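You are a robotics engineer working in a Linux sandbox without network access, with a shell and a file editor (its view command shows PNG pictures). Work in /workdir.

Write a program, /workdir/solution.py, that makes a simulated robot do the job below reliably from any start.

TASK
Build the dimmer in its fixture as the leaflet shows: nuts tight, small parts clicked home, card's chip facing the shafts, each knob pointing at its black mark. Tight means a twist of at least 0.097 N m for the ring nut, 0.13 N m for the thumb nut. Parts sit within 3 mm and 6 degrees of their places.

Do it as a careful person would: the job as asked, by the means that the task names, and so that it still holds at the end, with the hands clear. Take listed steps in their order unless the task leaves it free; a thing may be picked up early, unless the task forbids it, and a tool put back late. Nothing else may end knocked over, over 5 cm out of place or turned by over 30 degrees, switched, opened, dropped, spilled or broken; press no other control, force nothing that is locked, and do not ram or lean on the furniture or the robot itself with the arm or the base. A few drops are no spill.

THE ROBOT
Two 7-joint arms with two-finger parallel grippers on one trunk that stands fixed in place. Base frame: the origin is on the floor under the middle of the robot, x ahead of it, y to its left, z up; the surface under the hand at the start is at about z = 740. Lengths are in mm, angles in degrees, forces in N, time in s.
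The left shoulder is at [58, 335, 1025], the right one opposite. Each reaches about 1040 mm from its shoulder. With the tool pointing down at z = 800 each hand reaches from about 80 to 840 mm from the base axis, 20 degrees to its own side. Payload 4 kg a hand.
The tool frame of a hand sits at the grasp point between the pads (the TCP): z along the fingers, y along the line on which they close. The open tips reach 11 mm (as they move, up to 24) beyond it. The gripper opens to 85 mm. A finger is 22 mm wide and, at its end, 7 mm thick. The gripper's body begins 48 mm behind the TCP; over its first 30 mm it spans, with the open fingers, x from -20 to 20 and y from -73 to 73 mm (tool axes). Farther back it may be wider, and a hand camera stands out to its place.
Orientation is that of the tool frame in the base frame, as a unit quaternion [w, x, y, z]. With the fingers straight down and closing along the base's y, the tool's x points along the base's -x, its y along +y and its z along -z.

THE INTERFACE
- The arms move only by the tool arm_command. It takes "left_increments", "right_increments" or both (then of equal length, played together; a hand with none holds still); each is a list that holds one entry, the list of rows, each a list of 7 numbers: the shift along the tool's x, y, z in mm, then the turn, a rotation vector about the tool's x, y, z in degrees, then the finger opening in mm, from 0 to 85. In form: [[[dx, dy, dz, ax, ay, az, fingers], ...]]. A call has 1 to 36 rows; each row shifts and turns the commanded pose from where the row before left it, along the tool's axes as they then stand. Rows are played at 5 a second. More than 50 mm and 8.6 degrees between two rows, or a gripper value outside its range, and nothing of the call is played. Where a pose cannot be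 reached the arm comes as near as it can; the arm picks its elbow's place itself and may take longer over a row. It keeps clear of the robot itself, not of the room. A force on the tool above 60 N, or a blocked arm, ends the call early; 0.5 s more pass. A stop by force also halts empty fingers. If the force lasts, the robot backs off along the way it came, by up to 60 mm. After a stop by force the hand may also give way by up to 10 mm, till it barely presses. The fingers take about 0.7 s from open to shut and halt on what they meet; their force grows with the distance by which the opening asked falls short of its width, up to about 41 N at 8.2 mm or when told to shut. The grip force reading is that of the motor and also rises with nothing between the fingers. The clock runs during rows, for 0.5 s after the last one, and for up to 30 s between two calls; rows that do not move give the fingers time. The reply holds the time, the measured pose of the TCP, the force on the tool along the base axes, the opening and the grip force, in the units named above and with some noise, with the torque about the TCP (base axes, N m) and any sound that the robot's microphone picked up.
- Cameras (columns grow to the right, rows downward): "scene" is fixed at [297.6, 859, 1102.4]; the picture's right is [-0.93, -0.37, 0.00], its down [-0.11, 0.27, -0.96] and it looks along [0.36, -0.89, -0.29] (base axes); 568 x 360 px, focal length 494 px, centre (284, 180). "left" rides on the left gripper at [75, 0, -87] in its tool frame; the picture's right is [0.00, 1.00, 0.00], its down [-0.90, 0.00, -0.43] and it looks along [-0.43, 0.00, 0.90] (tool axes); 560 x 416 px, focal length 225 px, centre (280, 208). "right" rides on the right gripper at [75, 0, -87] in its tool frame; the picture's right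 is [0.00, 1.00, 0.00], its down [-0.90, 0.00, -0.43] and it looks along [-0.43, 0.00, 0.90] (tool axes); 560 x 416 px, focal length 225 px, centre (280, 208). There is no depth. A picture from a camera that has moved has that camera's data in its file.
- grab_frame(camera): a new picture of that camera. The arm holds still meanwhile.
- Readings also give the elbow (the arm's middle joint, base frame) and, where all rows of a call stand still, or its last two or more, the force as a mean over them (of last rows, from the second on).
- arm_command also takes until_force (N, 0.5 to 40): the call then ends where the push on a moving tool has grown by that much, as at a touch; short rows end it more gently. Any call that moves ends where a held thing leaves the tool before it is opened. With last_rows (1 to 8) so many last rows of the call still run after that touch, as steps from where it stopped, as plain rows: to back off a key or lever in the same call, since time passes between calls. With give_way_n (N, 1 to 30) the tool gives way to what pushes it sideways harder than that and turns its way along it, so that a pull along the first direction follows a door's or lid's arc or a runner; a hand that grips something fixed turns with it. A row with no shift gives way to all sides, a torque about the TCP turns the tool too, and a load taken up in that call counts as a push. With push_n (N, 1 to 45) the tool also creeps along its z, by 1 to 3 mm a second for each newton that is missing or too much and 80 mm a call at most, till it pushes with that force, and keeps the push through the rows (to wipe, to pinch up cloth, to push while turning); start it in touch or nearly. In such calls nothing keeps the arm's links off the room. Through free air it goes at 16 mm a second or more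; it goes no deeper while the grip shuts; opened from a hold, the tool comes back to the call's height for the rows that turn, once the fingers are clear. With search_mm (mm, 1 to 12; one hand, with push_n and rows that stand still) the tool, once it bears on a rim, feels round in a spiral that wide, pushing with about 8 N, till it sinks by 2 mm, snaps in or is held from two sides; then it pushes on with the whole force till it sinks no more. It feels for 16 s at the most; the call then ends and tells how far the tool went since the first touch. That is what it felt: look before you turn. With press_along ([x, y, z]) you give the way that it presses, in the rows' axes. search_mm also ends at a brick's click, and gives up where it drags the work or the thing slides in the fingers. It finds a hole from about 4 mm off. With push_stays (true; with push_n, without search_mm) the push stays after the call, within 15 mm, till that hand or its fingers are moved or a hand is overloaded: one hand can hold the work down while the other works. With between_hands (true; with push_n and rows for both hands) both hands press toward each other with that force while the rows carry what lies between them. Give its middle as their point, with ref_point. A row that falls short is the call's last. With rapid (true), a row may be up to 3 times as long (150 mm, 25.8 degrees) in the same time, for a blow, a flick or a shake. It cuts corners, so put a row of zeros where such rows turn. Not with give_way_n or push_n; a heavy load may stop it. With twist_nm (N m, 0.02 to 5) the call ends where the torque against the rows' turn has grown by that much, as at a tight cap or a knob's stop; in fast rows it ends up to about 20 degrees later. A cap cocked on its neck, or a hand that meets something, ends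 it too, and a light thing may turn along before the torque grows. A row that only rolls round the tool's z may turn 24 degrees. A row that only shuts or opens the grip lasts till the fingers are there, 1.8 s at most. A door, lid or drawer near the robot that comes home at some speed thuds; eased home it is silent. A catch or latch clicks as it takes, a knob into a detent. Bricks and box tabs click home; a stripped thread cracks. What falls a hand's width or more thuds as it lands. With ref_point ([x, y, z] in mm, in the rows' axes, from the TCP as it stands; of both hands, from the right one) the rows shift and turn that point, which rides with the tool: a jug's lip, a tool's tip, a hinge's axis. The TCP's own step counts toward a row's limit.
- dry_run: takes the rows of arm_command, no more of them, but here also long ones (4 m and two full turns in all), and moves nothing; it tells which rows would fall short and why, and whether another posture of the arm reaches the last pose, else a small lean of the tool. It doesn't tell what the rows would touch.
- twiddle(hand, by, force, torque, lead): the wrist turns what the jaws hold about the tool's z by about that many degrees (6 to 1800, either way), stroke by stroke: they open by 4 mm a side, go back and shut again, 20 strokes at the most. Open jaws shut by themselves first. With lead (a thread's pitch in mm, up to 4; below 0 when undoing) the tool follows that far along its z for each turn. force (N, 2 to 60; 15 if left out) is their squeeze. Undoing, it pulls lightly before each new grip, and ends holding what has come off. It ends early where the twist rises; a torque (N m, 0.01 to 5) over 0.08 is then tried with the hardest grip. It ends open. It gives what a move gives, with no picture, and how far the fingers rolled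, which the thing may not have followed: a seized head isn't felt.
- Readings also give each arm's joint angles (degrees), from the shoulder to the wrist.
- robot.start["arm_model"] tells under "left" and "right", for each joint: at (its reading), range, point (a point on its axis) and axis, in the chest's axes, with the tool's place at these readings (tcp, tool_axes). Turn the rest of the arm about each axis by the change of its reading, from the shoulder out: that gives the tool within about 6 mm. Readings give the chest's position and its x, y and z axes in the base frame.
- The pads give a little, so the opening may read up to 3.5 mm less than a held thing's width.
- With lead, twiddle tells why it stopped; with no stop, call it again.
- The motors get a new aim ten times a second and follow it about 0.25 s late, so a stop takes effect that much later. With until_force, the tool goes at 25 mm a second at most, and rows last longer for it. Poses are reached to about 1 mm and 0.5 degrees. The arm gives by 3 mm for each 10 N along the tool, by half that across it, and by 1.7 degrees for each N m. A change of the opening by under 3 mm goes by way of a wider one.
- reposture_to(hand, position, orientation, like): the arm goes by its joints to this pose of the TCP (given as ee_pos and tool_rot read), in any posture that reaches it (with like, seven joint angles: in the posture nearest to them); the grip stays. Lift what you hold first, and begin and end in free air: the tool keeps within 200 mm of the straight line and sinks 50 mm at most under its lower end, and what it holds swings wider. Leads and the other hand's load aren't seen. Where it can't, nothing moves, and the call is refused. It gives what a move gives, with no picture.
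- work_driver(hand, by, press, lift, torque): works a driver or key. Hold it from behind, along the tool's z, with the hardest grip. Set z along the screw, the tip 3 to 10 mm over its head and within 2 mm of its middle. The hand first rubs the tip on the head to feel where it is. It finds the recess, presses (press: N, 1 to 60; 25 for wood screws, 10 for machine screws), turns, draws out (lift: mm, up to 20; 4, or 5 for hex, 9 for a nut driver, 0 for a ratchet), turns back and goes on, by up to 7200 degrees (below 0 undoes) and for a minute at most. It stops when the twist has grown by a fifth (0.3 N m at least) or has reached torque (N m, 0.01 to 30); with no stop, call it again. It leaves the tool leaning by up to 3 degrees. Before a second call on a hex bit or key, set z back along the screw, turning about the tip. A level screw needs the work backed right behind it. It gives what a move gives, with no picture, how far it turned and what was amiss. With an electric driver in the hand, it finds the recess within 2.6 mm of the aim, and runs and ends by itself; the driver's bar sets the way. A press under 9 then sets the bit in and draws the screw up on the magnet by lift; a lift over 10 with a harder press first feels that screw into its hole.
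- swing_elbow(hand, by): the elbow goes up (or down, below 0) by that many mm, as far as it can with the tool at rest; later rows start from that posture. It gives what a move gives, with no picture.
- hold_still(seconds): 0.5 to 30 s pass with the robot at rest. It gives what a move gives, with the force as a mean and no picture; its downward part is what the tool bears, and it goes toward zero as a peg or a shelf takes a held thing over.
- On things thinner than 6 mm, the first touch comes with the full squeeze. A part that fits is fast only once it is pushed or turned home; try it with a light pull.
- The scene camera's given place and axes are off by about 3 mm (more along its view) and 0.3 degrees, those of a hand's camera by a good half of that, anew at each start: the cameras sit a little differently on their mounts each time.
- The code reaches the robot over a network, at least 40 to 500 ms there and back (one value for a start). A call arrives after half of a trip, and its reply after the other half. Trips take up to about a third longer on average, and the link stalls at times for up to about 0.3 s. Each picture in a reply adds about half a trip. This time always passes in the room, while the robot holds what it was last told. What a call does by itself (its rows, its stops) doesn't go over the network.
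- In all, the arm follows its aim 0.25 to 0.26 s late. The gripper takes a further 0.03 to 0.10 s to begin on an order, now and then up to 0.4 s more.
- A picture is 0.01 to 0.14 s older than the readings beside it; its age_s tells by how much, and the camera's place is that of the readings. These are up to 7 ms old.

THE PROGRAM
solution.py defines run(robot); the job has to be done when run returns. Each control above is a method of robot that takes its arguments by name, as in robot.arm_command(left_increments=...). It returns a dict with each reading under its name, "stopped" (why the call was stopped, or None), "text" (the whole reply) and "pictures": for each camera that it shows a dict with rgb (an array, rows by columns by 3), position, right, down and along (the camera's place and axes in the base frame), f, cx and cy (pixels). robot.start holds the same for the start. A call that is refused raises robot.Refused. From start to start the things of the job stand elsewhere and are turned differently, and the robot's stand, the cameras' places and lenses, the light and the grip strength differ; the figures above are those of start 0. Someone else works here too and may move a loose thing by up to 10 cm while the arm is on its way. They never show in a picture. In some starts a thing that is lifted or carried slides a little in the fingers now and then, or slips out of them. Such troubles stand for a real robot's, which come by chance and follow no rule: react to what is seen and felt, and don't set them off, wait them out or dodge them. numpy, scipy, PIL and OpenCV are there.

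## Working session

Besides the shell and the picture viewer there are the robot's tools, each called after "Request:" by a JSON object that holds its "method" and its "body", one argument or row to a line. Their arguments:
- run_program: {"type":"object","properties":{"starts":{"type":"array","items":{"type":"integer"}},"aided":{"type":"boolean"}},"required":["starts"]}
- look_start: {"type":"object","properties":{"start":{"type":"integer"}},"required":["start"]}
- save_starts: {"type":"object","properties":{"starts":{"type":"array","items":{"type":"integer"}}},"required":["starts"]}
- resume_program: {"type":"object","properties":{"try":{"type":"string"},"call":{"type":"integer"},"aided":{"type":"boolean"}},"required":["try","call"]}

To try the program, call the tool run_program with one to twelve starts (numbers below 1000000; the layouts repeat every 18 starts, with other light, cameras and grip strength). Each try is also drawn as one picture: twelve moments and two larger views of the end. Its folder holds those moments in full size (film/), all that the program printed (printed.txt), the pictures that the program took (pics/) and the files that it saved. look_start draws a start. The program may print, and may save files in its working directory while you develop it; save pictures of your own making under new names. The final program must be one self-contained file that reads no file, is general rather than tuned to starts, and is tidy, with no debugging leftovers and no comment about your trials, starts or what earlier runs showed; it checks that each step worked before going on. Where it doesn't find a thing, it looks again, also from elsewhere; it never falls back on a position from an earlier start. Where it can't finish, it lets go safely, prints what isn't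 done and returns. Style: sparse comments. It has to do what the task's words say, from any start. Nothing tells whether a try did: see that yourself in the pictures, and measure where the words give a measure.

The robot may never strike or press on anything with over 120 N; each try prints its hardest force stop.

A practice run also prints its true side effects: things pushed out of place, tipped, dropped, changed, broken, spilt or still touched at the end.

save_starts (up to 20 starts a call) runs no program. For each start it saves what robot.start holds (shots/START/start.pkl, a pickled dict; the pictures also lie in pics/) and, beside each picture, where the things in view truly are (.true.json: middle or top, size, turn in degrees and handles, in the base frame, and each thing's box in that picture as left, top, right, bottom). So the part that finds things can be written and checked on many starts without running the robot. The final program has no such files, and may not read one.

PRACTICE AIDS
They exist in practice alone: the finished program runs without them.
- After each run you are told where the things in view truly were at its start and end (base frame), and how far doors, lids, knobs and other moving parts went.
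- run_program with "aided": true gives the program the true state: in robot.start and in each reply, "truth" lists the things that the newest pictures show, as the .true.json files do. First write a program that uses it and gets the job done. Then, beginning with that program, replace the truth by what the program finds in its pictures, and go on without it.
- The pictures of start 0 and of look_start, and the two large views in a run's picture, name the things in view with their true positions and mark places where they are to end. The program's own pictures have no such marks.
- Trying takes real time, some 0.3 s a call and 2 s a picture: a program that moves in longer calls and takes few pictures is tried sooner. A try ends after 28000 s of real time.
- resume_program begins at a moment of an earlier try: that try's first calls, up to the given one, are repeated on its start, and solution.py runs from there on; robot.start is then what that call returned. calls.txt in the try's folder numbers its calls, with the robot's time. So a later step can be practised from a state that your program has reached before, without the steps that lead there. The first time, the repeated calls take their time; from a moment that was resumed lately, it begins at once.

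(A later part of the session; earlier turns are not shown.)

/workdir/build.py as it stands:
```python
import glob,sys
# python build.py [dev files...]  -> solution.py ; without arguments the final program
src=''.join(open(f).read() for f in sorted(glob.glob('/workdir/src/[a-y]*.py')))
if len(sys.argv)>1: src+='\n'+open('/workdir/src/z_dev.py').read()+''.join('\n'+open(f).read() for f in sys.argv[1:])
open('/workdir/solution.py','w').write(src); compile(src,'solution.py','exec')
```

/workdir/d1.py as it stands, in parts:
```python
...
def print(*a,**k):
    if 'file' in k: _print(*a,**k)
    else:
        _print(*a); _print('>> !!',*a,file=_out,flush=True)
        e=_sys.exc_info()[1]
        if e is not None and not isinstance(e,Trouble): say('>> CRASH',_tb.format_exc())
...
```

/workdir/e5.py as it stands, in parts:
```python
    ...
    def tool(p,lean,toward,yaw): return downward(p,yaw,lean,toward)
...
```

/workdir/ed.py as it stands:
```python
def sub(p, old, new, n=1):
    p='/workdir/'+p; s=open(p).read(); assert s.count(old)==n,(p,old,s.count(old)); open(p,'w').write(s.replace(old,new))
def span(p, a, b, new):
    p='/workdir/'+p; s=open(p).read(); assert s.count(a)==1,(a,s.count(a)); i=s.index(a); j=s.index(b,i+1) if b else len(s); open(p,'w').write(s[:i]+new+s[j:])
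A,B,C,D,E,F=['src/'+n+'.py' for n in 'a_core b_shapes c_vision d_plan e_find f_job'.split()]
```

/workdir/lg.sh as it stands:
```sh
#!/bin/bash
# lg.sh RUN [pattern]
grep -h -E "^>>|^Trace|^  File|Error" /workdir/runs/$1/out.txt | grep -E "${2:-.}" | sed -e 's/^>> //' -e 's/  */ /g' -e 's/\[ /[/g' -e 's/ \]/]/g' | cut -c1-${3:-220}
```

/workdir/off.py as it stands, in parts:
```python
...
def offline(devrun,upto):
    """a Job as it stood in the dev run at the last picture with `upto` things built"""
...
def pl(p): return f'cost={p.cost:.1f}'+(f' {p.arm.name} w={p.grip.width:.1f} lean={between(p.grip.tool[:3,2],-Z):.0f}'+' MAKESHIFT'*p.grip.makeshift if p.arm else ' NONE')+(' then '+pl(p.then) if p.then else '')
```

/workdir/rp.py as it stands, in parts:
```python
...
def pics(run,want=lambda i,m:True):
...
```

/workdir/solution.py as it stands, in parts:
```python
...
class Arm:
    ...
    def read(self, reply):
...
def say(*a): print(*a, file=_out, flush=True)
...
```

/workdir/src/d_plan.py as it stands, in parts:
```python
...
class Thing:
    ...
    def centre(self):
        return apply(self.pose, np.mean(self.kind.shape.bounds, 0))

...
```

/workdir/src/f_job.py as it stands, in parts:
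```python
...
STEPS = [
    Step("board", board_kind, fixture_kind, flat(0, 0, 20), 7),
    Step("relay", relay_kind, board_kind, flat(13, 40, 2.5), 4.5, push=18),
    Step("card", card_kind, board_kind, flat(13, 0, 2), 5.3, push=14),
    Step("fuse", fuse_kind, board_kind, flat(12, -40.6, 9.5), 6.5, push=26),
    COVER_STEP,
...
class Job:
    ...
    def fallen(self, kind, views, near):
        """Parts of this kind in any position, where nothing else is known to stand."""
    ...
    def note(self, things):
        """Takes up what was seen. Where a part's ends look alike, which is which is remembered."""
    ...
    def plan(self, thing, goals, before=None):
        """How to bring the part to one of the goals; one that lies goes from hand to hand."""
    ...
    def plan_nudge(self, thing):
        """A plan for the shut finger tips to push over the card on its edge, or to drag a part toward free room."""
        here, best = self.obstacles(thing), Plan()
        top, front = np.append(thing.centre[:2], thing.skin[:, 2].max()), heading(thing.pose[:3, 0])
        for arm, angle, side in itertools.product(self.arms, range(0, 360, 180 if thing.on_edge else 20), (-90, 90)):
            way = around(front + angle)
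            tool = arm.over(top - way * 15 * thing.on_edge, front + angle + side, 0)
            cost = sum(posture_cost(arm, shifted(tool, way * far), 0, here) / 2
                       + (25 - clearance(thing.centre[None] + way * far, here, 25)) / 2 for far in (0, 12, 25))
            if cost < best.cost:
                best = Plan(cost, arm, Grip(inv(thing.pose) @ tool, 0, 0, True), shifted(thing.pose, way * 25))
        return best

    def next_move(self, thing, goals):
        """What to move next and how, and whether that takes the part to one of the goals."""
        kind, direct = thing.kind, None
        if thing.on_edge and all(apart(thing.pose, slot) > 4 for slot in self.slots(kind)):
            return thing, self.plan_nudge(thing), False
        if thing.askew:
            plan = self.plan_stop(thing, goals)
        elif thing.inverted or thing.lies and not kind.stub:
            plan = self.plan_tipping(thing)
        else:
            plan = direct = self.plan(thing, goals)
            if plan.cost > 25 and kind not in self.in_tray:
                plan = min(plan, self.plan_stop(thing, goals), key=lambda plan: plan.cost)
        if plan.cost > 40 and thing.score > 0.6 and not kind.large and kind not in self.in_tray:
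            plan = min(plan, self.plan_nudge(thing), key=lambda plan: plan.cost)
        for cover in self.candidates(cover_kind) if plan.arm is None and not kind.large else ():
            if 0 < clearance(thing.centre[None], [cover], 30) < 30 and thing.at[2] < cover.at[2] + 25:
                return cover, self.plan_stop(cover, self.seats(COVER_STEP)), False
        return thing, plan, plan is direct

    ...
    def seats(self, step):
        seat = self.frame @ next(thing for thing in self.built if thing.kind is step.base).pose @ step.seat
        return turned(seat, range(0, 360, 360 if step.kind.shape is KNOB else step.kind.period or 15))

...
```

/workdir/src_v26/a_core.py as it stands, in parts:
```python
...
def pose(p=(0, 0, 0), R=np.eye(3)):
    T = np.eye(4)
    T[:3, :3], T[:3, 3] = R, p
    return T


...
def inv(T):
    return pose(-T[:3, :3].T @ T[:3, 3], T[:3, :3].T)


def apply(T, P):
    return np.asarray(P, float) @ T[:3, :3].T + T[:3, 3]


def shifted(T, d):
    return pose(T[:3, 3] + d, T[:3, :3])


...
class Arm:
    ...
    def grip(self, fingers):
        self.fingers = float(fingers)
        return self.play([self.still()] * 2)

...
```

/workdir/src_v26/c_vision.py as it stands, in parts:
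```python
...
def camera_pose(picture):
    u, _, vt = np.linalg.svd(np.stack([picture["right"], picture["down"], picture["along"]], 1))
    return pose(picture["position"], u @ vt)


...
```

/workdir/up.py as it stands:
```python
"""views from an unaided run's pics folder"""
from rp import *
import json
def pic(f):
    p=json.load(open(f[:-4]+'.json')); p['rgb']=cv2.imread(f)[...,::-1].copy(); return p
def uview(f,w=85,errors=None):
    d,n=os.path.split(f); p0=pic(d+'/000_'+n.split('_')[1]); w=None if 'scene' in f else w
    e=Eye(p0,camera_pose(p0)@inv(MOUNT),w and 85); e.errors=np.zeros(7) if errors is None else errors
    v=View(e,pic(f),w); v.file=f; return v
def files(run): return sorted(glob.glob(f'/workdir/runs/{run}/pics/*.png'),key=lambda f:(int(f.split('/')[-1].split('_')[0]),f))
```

```bash
cd /workdir && python build.py && for d in runs/042_*; do echo "== $d"; ./lg.sh $(basename $d) '!!|CRASH|NUDGE|shows' 150 | grep -v "slipped in"; done; ./lg.sh 042_start1005 . 190 | sed -n '/SLIP/,$p' | grep -v ^survey | head -48
```

```text
== runs/042_start1002
NUDGE ('card', 615, -186, 73) cost=26.8 right w=0.0 lean=0 MAKESHIFT [-25. -0.16 0.]
NUDGED TRUE d=[-0. 0.4 -0.8] yaw=-0 tilt=0
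shows True TRUE d=[-0.2 0.7 -1.3] yaw=-1 tilt=0
== runs/042_start1003
NUDGE ('card', 539, -143, 115, 'fall2', 'askew') cost=23.7 right w=0.0 lean=97 MAKESHIFT [21.31 13.07 0.]
NUDGED TRUE d=[6. 5.7 0.5] yaw=149 tilt=95
!! card the fingers closed to 0.1 mm on the card
shows True TRUE d=[-0.3 0.2 -0.8] yaw=0 tilt=0
== runs/042_start1004
NUDGE ('card', 682, -156, 89, 'fall1') cost=30.9 right w=0.0 lean=90 MAKESHIFT [24.97 1.23 0.]
NUDGED TRUE d=[14.2 0.1 -0.9] yaw=-127 tilt=70
!! card the fingers closed to 0.1 mm on the card
shows True TRUE d=[-0. -0.3 -0.9] yaw=0 tilt=0
== runs/042_start1005
NUDGE ('card', 584, -282, 120, 'fall2', 'askew') cost=21.5 right w=0.0 lean=82 MAKESHIFT [-22.02 11.83 0.]
NUDGED TRUE d=[-7.9 6.8 -0.] yaw=43 tilt=78
!! card the fingers closed to 0.0 mm on the card
!! card the fingers closed to 0.1 mm on the card
!! card the fingers closed to 0.0 mm on the card
!! card the fingers closed to 0.2 mm on the card
!! card the fingers closed to 0.0 mm on the card
!! SKIPPED card [([579.0, -275.0, 742.0], 90)]
== runs/042_start1006
NUDGE ('relay', 665, -200, 140, 'fall1') cost=3.2 right w=0.0 lean=90 MAKESHIFT [23.61 -8.21 0.]
NUDGED TRUE d=[60.5 -23.7 -0.3] yaw=-6 tilt=90
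shows True TRUE d=[-0.1 0.5 -0.4] yaw=-180 tilt=1
== runs/042_start1008
NUDGE ('card', 658, -150, 117, 'fall2') cost=25.9 right w=0.0 lean=90 MAKESHIFT [-10.96 -22.47 0.]
NUDGED TRUE d=[-3.3 -11.8 -5.2] yaw=154 tilt=89
shows True TRUE d=[0.4 0.5 -0.9] yaw=-0 tilt=0
== runs/042_start1009
NUDGE ('relay', 803, -316, 96) cost=0.4 right w=0.0 lean=4 MAKESHIFT [-19.15 16.07 0.]
NUDGED TRUE d=[-1.2 -0.3 -0.1] yaw=-13 tilt=0
shows True TRUE d=[0.1 -1.8 -0.6] yaw=0 tilt=1
== runs/042_start1011
NUDGE ('card', 751, -219, 113, 'fall2') cost=36.3 right w=0.0 lean=90 MAKESHIFT [-4.51 -24.59 0.]
NUDGED TRUE d=[-2.6 -21.5 0.4] yaw=42 tilt=90
shows True TRUE d=[-0.4 -0.1 -0.5] yaw=0 tilt=0
SLIP card ramp [17. -96. 116.] 0.3
!! card the card slipped in the fingers or out of them
==== card t= 140.2 call 54 17:52:07 cpu=21
AT SEAT card False TRUE d=[11.9 -224.6 -18.7] yaw=-0 tilt=0
fallen card 34s ["('card', 584, -282, 117, 'fall2', 'askew') TRUE d=[0.4 0.6 0.1] yaw=84 tilt=89", "('card', 425, -186, 38, 'fall3') TRUE d=[161.5 -89.8 -9.] yaw=121 tilt=89"]
plan ('card', 584, -282, 117, 'fall2', 'askew') cost=23.4 left w=0.0 lean=102 MAKESHIFT
fallen card 25s ["('card', 585, -281, 115, 'fall2', 'askew') TRUE d=[-0.5 -0. 0.6] yaw=78 tilt=89"]
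hover left card 25.1s [-0.64 -0.84 0.81 -3.57] s=1.16 fall=2 TRUE d=[-0.5 -0. 0.6] yaw=78 tilt=89
plan ('card', 585, -281, 115, 'fall2', 'askew') cost=22.6 right w=0.0 lean=88 MAKESHIFT
fallen card 26s ["('card', 584, -282, 120, 'fall2', 'askew') TRUE d=[0.1 0.8 1.] yaw=40 tilt=89"]
hover right card 26.4s [-1.57 0.92 -0.59 1.31] s=1.21 fall=2 TRUE d=[0.1 0.8 1.] yaw=40 tilt=89
plan ('card', 584, -282, 120, 'fall2', 'askew') cost=21.5 right w=0.0 lean=82 MAKESHIFT
NUDGE ('card', 584, -282, 120, 'fall2', 'askew') cost=21.5 right w=0.0 lean=82 MAKESHIFT [-22.02 11.83 0.]
NUDGED TRUE d=[-7.9 6.8 -0.] yaw=43 tilt=78
STOP plan 1s cost=9.2 right w=19.3 lean=82 MAKESHIFT [460.37 -30.36 745.23 114.26 7.19 131.78]
plan ('card', 584, -282, 120, 'fall2', 'askew') cost=9.2 right w=19.3 lean=82 MAKESHIFT
fallen card 20s ["('card', 576, -277, 115, 'fall2') TRUE d=[0.4 1.8 0.2] yaw=26 tilt=78"]
hover right card 20.1s [2.77 -3.35 -8.51 7.31] s=1.15 fall=2 TRUE d=[0.4 1.8 0.2] yaw=26 tilt=78
STOP plan 0s cost=6.2 right w=19.0 lean=90 MAKESHIFT [460.41 -30.48 745.76 127.28 0. 127.28]
plan ('card', 576, -277, 115, 'fall2') cost=6.2 right w=19.0 lean=90 MAKESHIFT
!! card the fingers closed to 0.0 mm on the card
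==== card t= 362.7 call 110 17:58:23 cpu=132
fallen card 28s ["('card', 569, -275, 118, 'fall2') TRUE d=[0.2 0.8 0.2] yaw=-45 tilt=90", "('card', 425, -186, 38, 'fall3') TRUE d=[146.6 -83. -10.] yaw=126 tilt=90"]
STOP plan 1s cost=11.2 right w=24.0 lean=90 MAKESHIFT [460.41 -30.48 745.76 -127.28 0. -127.28]
plan ('card', 569, -275, 118, 'fall2') cost=11.2 right w=24.0 lean=90 MAKESHIFT
fallen card 17s ["('card', 569, -275, 120, 'fall2') TRUE d=[-0.1 0.7 0.2] yaw=-3 tilt=90"]
hover right card 17.6s [-0. -0.09 0.3 -0.] s=1.20 fall=2 TRUE d=[-0.1 0.7 0.2] yaw=-3 tilt=90
STOP plan 1s cost=11.2 right w=24.0 lean=90 MAKESHIFT [460.41 -30.48 745.76 -127.28 0. -127.28]
plan ('card', 569, -275, 120, 'fall2') cost=11.2 right w=24.0 lean=90 MAKESHIFT
!! card the fingers closed to 0.1 mm on the card
==== card t= 470.4 call 138 18:00:15 cpu=182
fallen card 28s ["('card', 569, -275, 118, 'fall2') TRUE d=[0.1 0.5 0.2] yaw=-27 tilt=90", "('card', 422, -190, 35, 'fall3') TRUE d=[148.5 -80.7 -10.] yaw=112 tilt=90"]
STOP plan 0s cost=12.0 right w=28.5 lean=88 MAKESHIFT [460.41 -30.48 745.76 -127.28 0. -127.28]
plan ('card', 569, -275, 118, 'fall2') cost=12.0 right w=28.5 lean=88 MAKESHIFT
fallen card 18s ["('card', 569, -276, 118, 'fall2') TRUE d=[-0. 0.8 0.2] yaw=26 tilt=90"]
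hover right card 17.9s [-0. 0.33 0.13 -0.] s=1.18 fall=2 TRUE d=[-0. 0.8 0.2] yaw=26 tilt=90
STOP plan 1s cost=12.0 right w=28.5 lean=88 MAKESHIFT [460.41 -30.48 745.76 127.28 0. 127.28]
plan ('card', 569, -276, 118, 'fall2') cost=12.0 right w=28.5 lean=88 MAKESHIFT
!! card the fingers closed to 0.0 mm on the card
==== card t= 583.0 call 167 18:01:48 cpu=231
fallen card 29s ["('card', 569, -275, 116, 'fall2') TRUE d=[-0.2 0.4 0.2] yaw=-34 tilt=90", "('card', 426, -184, 37, 'fall3') TRUE d=[146.8 -83.7 -10.] yaw=132 tilt=90"]
STOP plan 1s cost=12.1 right w=28.5 lean=92 MAKESHIFT [460.41 -30.48 745.76 -127.28 0. -127.28]
plan ('card', 569, -275, 116, 'fall2') cost=12.1 right w=28.5 lean=92 MAKESHIFT
fallen card 19s ["('card', 569, -275, 119, 'fall2') TRUE d=[-0.3 0.4 0.2] yaw=-27 tilt=90"]
hover right card 18.8s [-0. -0.07 0.08 -0.] s=1.19 fall=2 TRUE d=[-0.3 0.4 0.2] yaw=-27 tilt=90
STOP plan 1s cost=12.1 right w=28.5 lean=92 MAKESHIFT [460.41 -30.48 745.76 -127.28 0. -127.28]
plan ('card', 569, -275, 119, 'fall2') cost=12.1 right w=28.5 lean=92 MAKESHIFT
!! card the fingers closed to 0.2 mm on the card
```

```bash
cd /workdir && grep -B4 "fingers closed" runs/042_start1005/out.txt | sed -e 's/  */ /g' -e 's/, / /g' | cut -c1-130 | grep -E "uf|until|w0\.|closed"; python - <<'EOF'
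from up import *
fs=files('042_start1005')
fs=[f for f in fs if 'right' in f][-4:]
out=[]
for f in fs:
    p=pic(f)
    C=camera_pose(p); q=apply(inv(C),np.array([579,-275,742.])); u=int(p['cx']+p['f']*q[0]/q[2]); w=int(p['cy']+p['f']*q[1]/q[2])
    im=cv2.copyMakeBorder(p['rgb'],80,80,80,80,0)[w:w+160,u:u+160]
    out.append(cv2.resize(im,None,fx=2,fy=2,interpolation=cv2.INTER_CUBIC))
cv2.imwrite('v/a.png',np.hstack(out)[...,::-1])
EOF
```

```text
 #105 arm r5 until_force=5 t=355.2 [585.6 -271.2 763.8] F[0.8 0.3 -1.0] w28.1 g0.1
 #106 arm r4 until_force=5 t=356.6 [586.2 -272.0 763.7] F[0.2 -0.6 2.4] w28.1 g0.0
 #107 arm r2 t=358.0 [587.8 -271.9 767.4] F[0.0 -1.7 6.4] w0.0 g23.2
>> !! card the fingers closed to 0.0 mm on the card
 #133 arm r13 until_force=6 t=463.1 [578.4 -276.7 772.2] F[1.1 0.3 -0.1] w33.4 g0.1
 #134 arm r5 until_force=5 t=464.6 [578.3 -277.2 769.1] F[-0.4 -2.0 -0.3] w33.4 g0.1 STOP row 4: force [line]
 #135 arm r2 t=465.9 [578.4 -276.2 769.5] F[-0.2 0.4 -0.5] w0.1 g25.7
>> !! card the fingers closed to 0.1 mm on the card
 #162 arm r5 until_force=5 t=575.7 [580.4 -277.7 767.5] F[0.3 0.1 0.8] w37.0 g0.1
 #163 arm r4 until_force=5 t=577.1 [580.3 -277.8 767.5] F[0.2 0.5 0.8] w37.0 g0.1
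 #164 arm r2 t=578.4 [580.5 -278.6 767.7] F[0.3 -0.3 3.0] w0.0 g22.4
>> !! card the fingers closed to 0.0 mm on the card
 #191 arm r5 until_force=5 t=686.4 [578.5 -278.2 767.9] F[0.3 0.3 1.6] w36.9 g0.0
 #192 arm r4 until_force=5 t=687.8 [578.5 -278.2 767.8] F[1.2 0.5 4.0] w36.9 g0.1
 #193 arm r2 t=689.2 [578.3 -279.2 767.5] F[0.6 -1.2 3.9] w0.2 g22.9
>> !! card the fingers closed to 0.2 mm on the card
 #220 arm r5 until_force=5 t=799.3 [580.4 -276.6 768.3] F[1.1 -0.3 3.2] w39.7 g0.5
 #221 arm r4 until_force=5 t=800.7 [580.4 -276.6 768.3] F[-0.6 -0.2 3.1] w39.7 g0.5
 #222 arm r2 t=802.3 [580.7 -277.5 767.8] F[0.2 -1.2 3.0] w0.0 g23.1
>> !! card the fingers closed to 0.0 mm on the card
```

View /workdir/v/a.png

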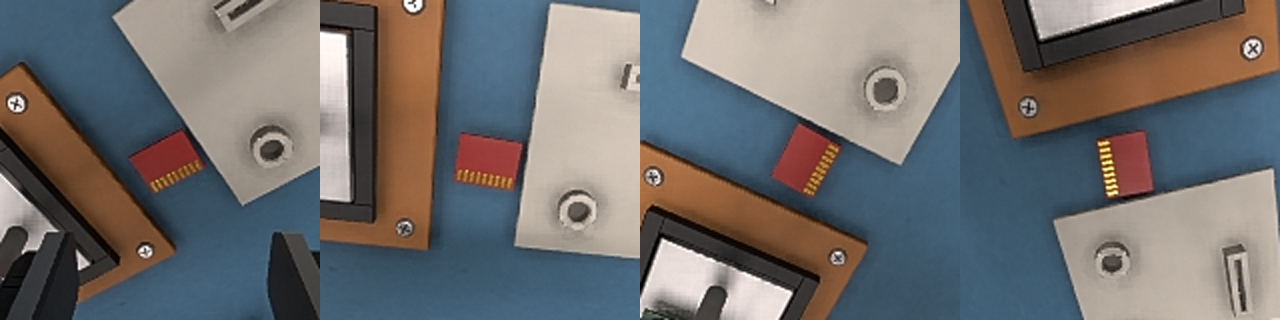

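```bash
cd /workdir && cat > /tmp/e.py <<'EOF'
from ed import *
sub(F,'''        if plan.cost > 40 and thing.score > 0.6''','''        plan.cost += 30 * len(self.missed)
        if plan.cost > 40 and thing.score > 0.6''')
sub(F,'''for far in (0, 12, 25))''','''for far in (0, 20, 40))''')
sub(F,'''shifted(thing.pose, way * 25))''','''shifted(thing.pose, way * 40))''')
EOF
PYTHONPATH=. python /tmp/e.py; cat off.py; cat t97.py
```

```text
from up import *
class Fake:
    def __init__(s,start): s.start=start
def offline(devrun,upto):
    """a Job as it stood in the dev run at the last picture with `upto` things built"""
    start=next(calls(devrun))[2]; j=Job(Fake(start)); V=list(pics(devrun))
    for a in j.arms:
        v=[v for v in V if v.meta['arm']==a.name and v.F is not None][-1]; a.fixture=v.F; a.eye.errors=v.eye.errors; a.eye.mounts=v.eye.mounts
    j.middle=np.mean([a.fixture[:3,3] for a in j.arms],0)
    v=[v for v in V if v.F is not None and len(v.meta['built'])==upto][-1]
    j.built=[Thing(KN[k],T) for k,T in v.meta['built']]; j.loose=v.loose; j.views=[v for v in V if 'survey' in v.caller][:4]; j.wary=True
    return j
def views(j,run,ns,h='right'): return [View(j.arms[h=='right'].eye,pic(f'/workdir/runs/{run}/pics/{n}_{h}.png'),85) for n in ns]
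def pl(p): return f'cost={p.cost:.1f}'+(f' {p.arm.name} w={p.grip.width:.1f} lean={between(p.grip.tool[:3,2],-Z):.0f}'+' MAKESHIFT'*p.grip.makeshift if p.arm else ' NONE')+(' then '+pl(p.then) if p.then else '')
from off import *
for run,n,I,kind,at in (('040_start1011',2,(81,82,83),fuse_kind,(756,-143)),('040_start1009',2,(24,25,26),card_kind,(671,-168)),('040_start1003',2,(24,25,26),card_kind,(563,-125))):
    j=offline(run,n); j.in_tray={fuse_kind}-{kind}; V=list(pics(run,lambda i,m:i in I)); j.loose=V[0].loose; t0=time.time()
    F=j.fallen(kind,V,lambda p:np.linalg.norm(p[:2]-at)<150); j.note(F); print(run,[(t.centre.round().tolist(),round(float(t.score),2),t.fall,t.askew) for t in F],round(time.time()-t0))
    if F: t,p,d=j.next_move(F[0],j.seats([s for s in STEPS if s.kind is kind][0])); print(pl(p),p.arm and p.goal[:3,3]-t.at,round(time.time()-t0))
```

```bash
cd /workdir && cat > t98.py <<'EOF'
from off import *
for run in ('042_start1005','041_start1004','041_start1011'):
    j=offline(run,2); j.in_tray={fuse_kind}; V=list(pics(run))[-3:]; j.loose=V[0].loose; t0=time.time()
    F=j.fallen(card_kind,V,lambda p:np.linalg.norm(p[:2]-V[0].tool[:2,3])<150); j.note(F); print(run,[(t.centre.round().tolist(),round(float(t.score),2),t.fall,t.askew) for t in F],round(time.time()-t0))
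    for k in range(3):
        t,p,d=j.next_move(F[0],j.seats(STEPS[2])); print(' ',len(j.missed),pl(p),p.arm and (p.goal[:3,3]-t.at).round(),round(time.time()-t0))
        if not p.arm or not p.grip.width: break
        j.missed.append(t.pose@p.grip.tool)
EOF
python t98.py; python build.py && python lint.py
```

```text
042_start1005 [([579.0, -276.0, 742.0], 1.19, 2, False), ([435.0, -192.0, 752.0], 0.37, 3, False)] 12
  0 cost=5.0 right w=19.0 lean=90 MAKESHIFT [-109.  245.    3.] 13
  1 cost=15.0 right w=0.0 lean=90 MAKESHIFT [-40.   1.   0.] 14
041_start1004 [([653.0, -124.0, 742.0], 0.95, 1, False)] 11
  0 cost=7.9 right w=24.6 lean=90 MAKESHIFT [-131.  167.    3.] 12
  1 cost=13.1 right w=0.0 lean=90 MAKESHIFT [-40.   4.   0.] 18
041_start1011 [([679.0, -14.0, 746.0], 0.93, 1, True)] 8
  0 cost=22.9 right w=0.0 lean=78 MAKESHIFT [-39. -10.   0.] 14
unused local i in together
unused local xx in edges
unused local xy in edges
unused local yy in edges
unused local steep in edges
unused local T in support
unused local others in support
unused local shape in fit
unused local others in fit
unused local T in turned
unused local thing in on_floor
unused local chart in slab_guesses
unused local face in slab_guesses
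unused local near in find_large
unused local roll in fit_askew
unused local x in floor_under
unused local y in floor_under
unused local p in lambda
unused local middle in find_fallen
unused local near in find_fallen
undefined self in top
unused local arm in assembly
unused local kind in slots
unused local tried in untried_grips
unused globals {'run', 'DOME', 'MARK'}
attrs on own objects not defined set()
```

```bash
cd /workdir && python build.py && grep -c "_wrap\|say(" solution.py; grep -n "self.missed" solution.py | cut -c1-130; awk 'length>120' solution.py | wc -l; python -c "import ast;ast.parse(open('solution.py').read())"; rm -rf src_v28; cp -r src src_v28; ls runs | tail -3
```

```text
0
1407:        self.in_tray, self.dismissed, self.lying, self.missed, self.lost = set(IN_TRAY), [], [], [], {}
1685:            return any(apart(tool, T) < 20 and abs(tool[:3, 1] @ T[:3, 1]) > 0.95 for T in self.missed)
1745:        plan.cost += 30 * len(self.missed)
1810:        arm, tool, thing.seer, self.missed = plan.arm, thing.pose @ plan.grip.tool, None, []
1824:        self.missed += [tool] * grip.makeshift
1838:        arm.held, self.missed = arm.width, []
0
042_start1008
042_start1009
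042_start1011
```

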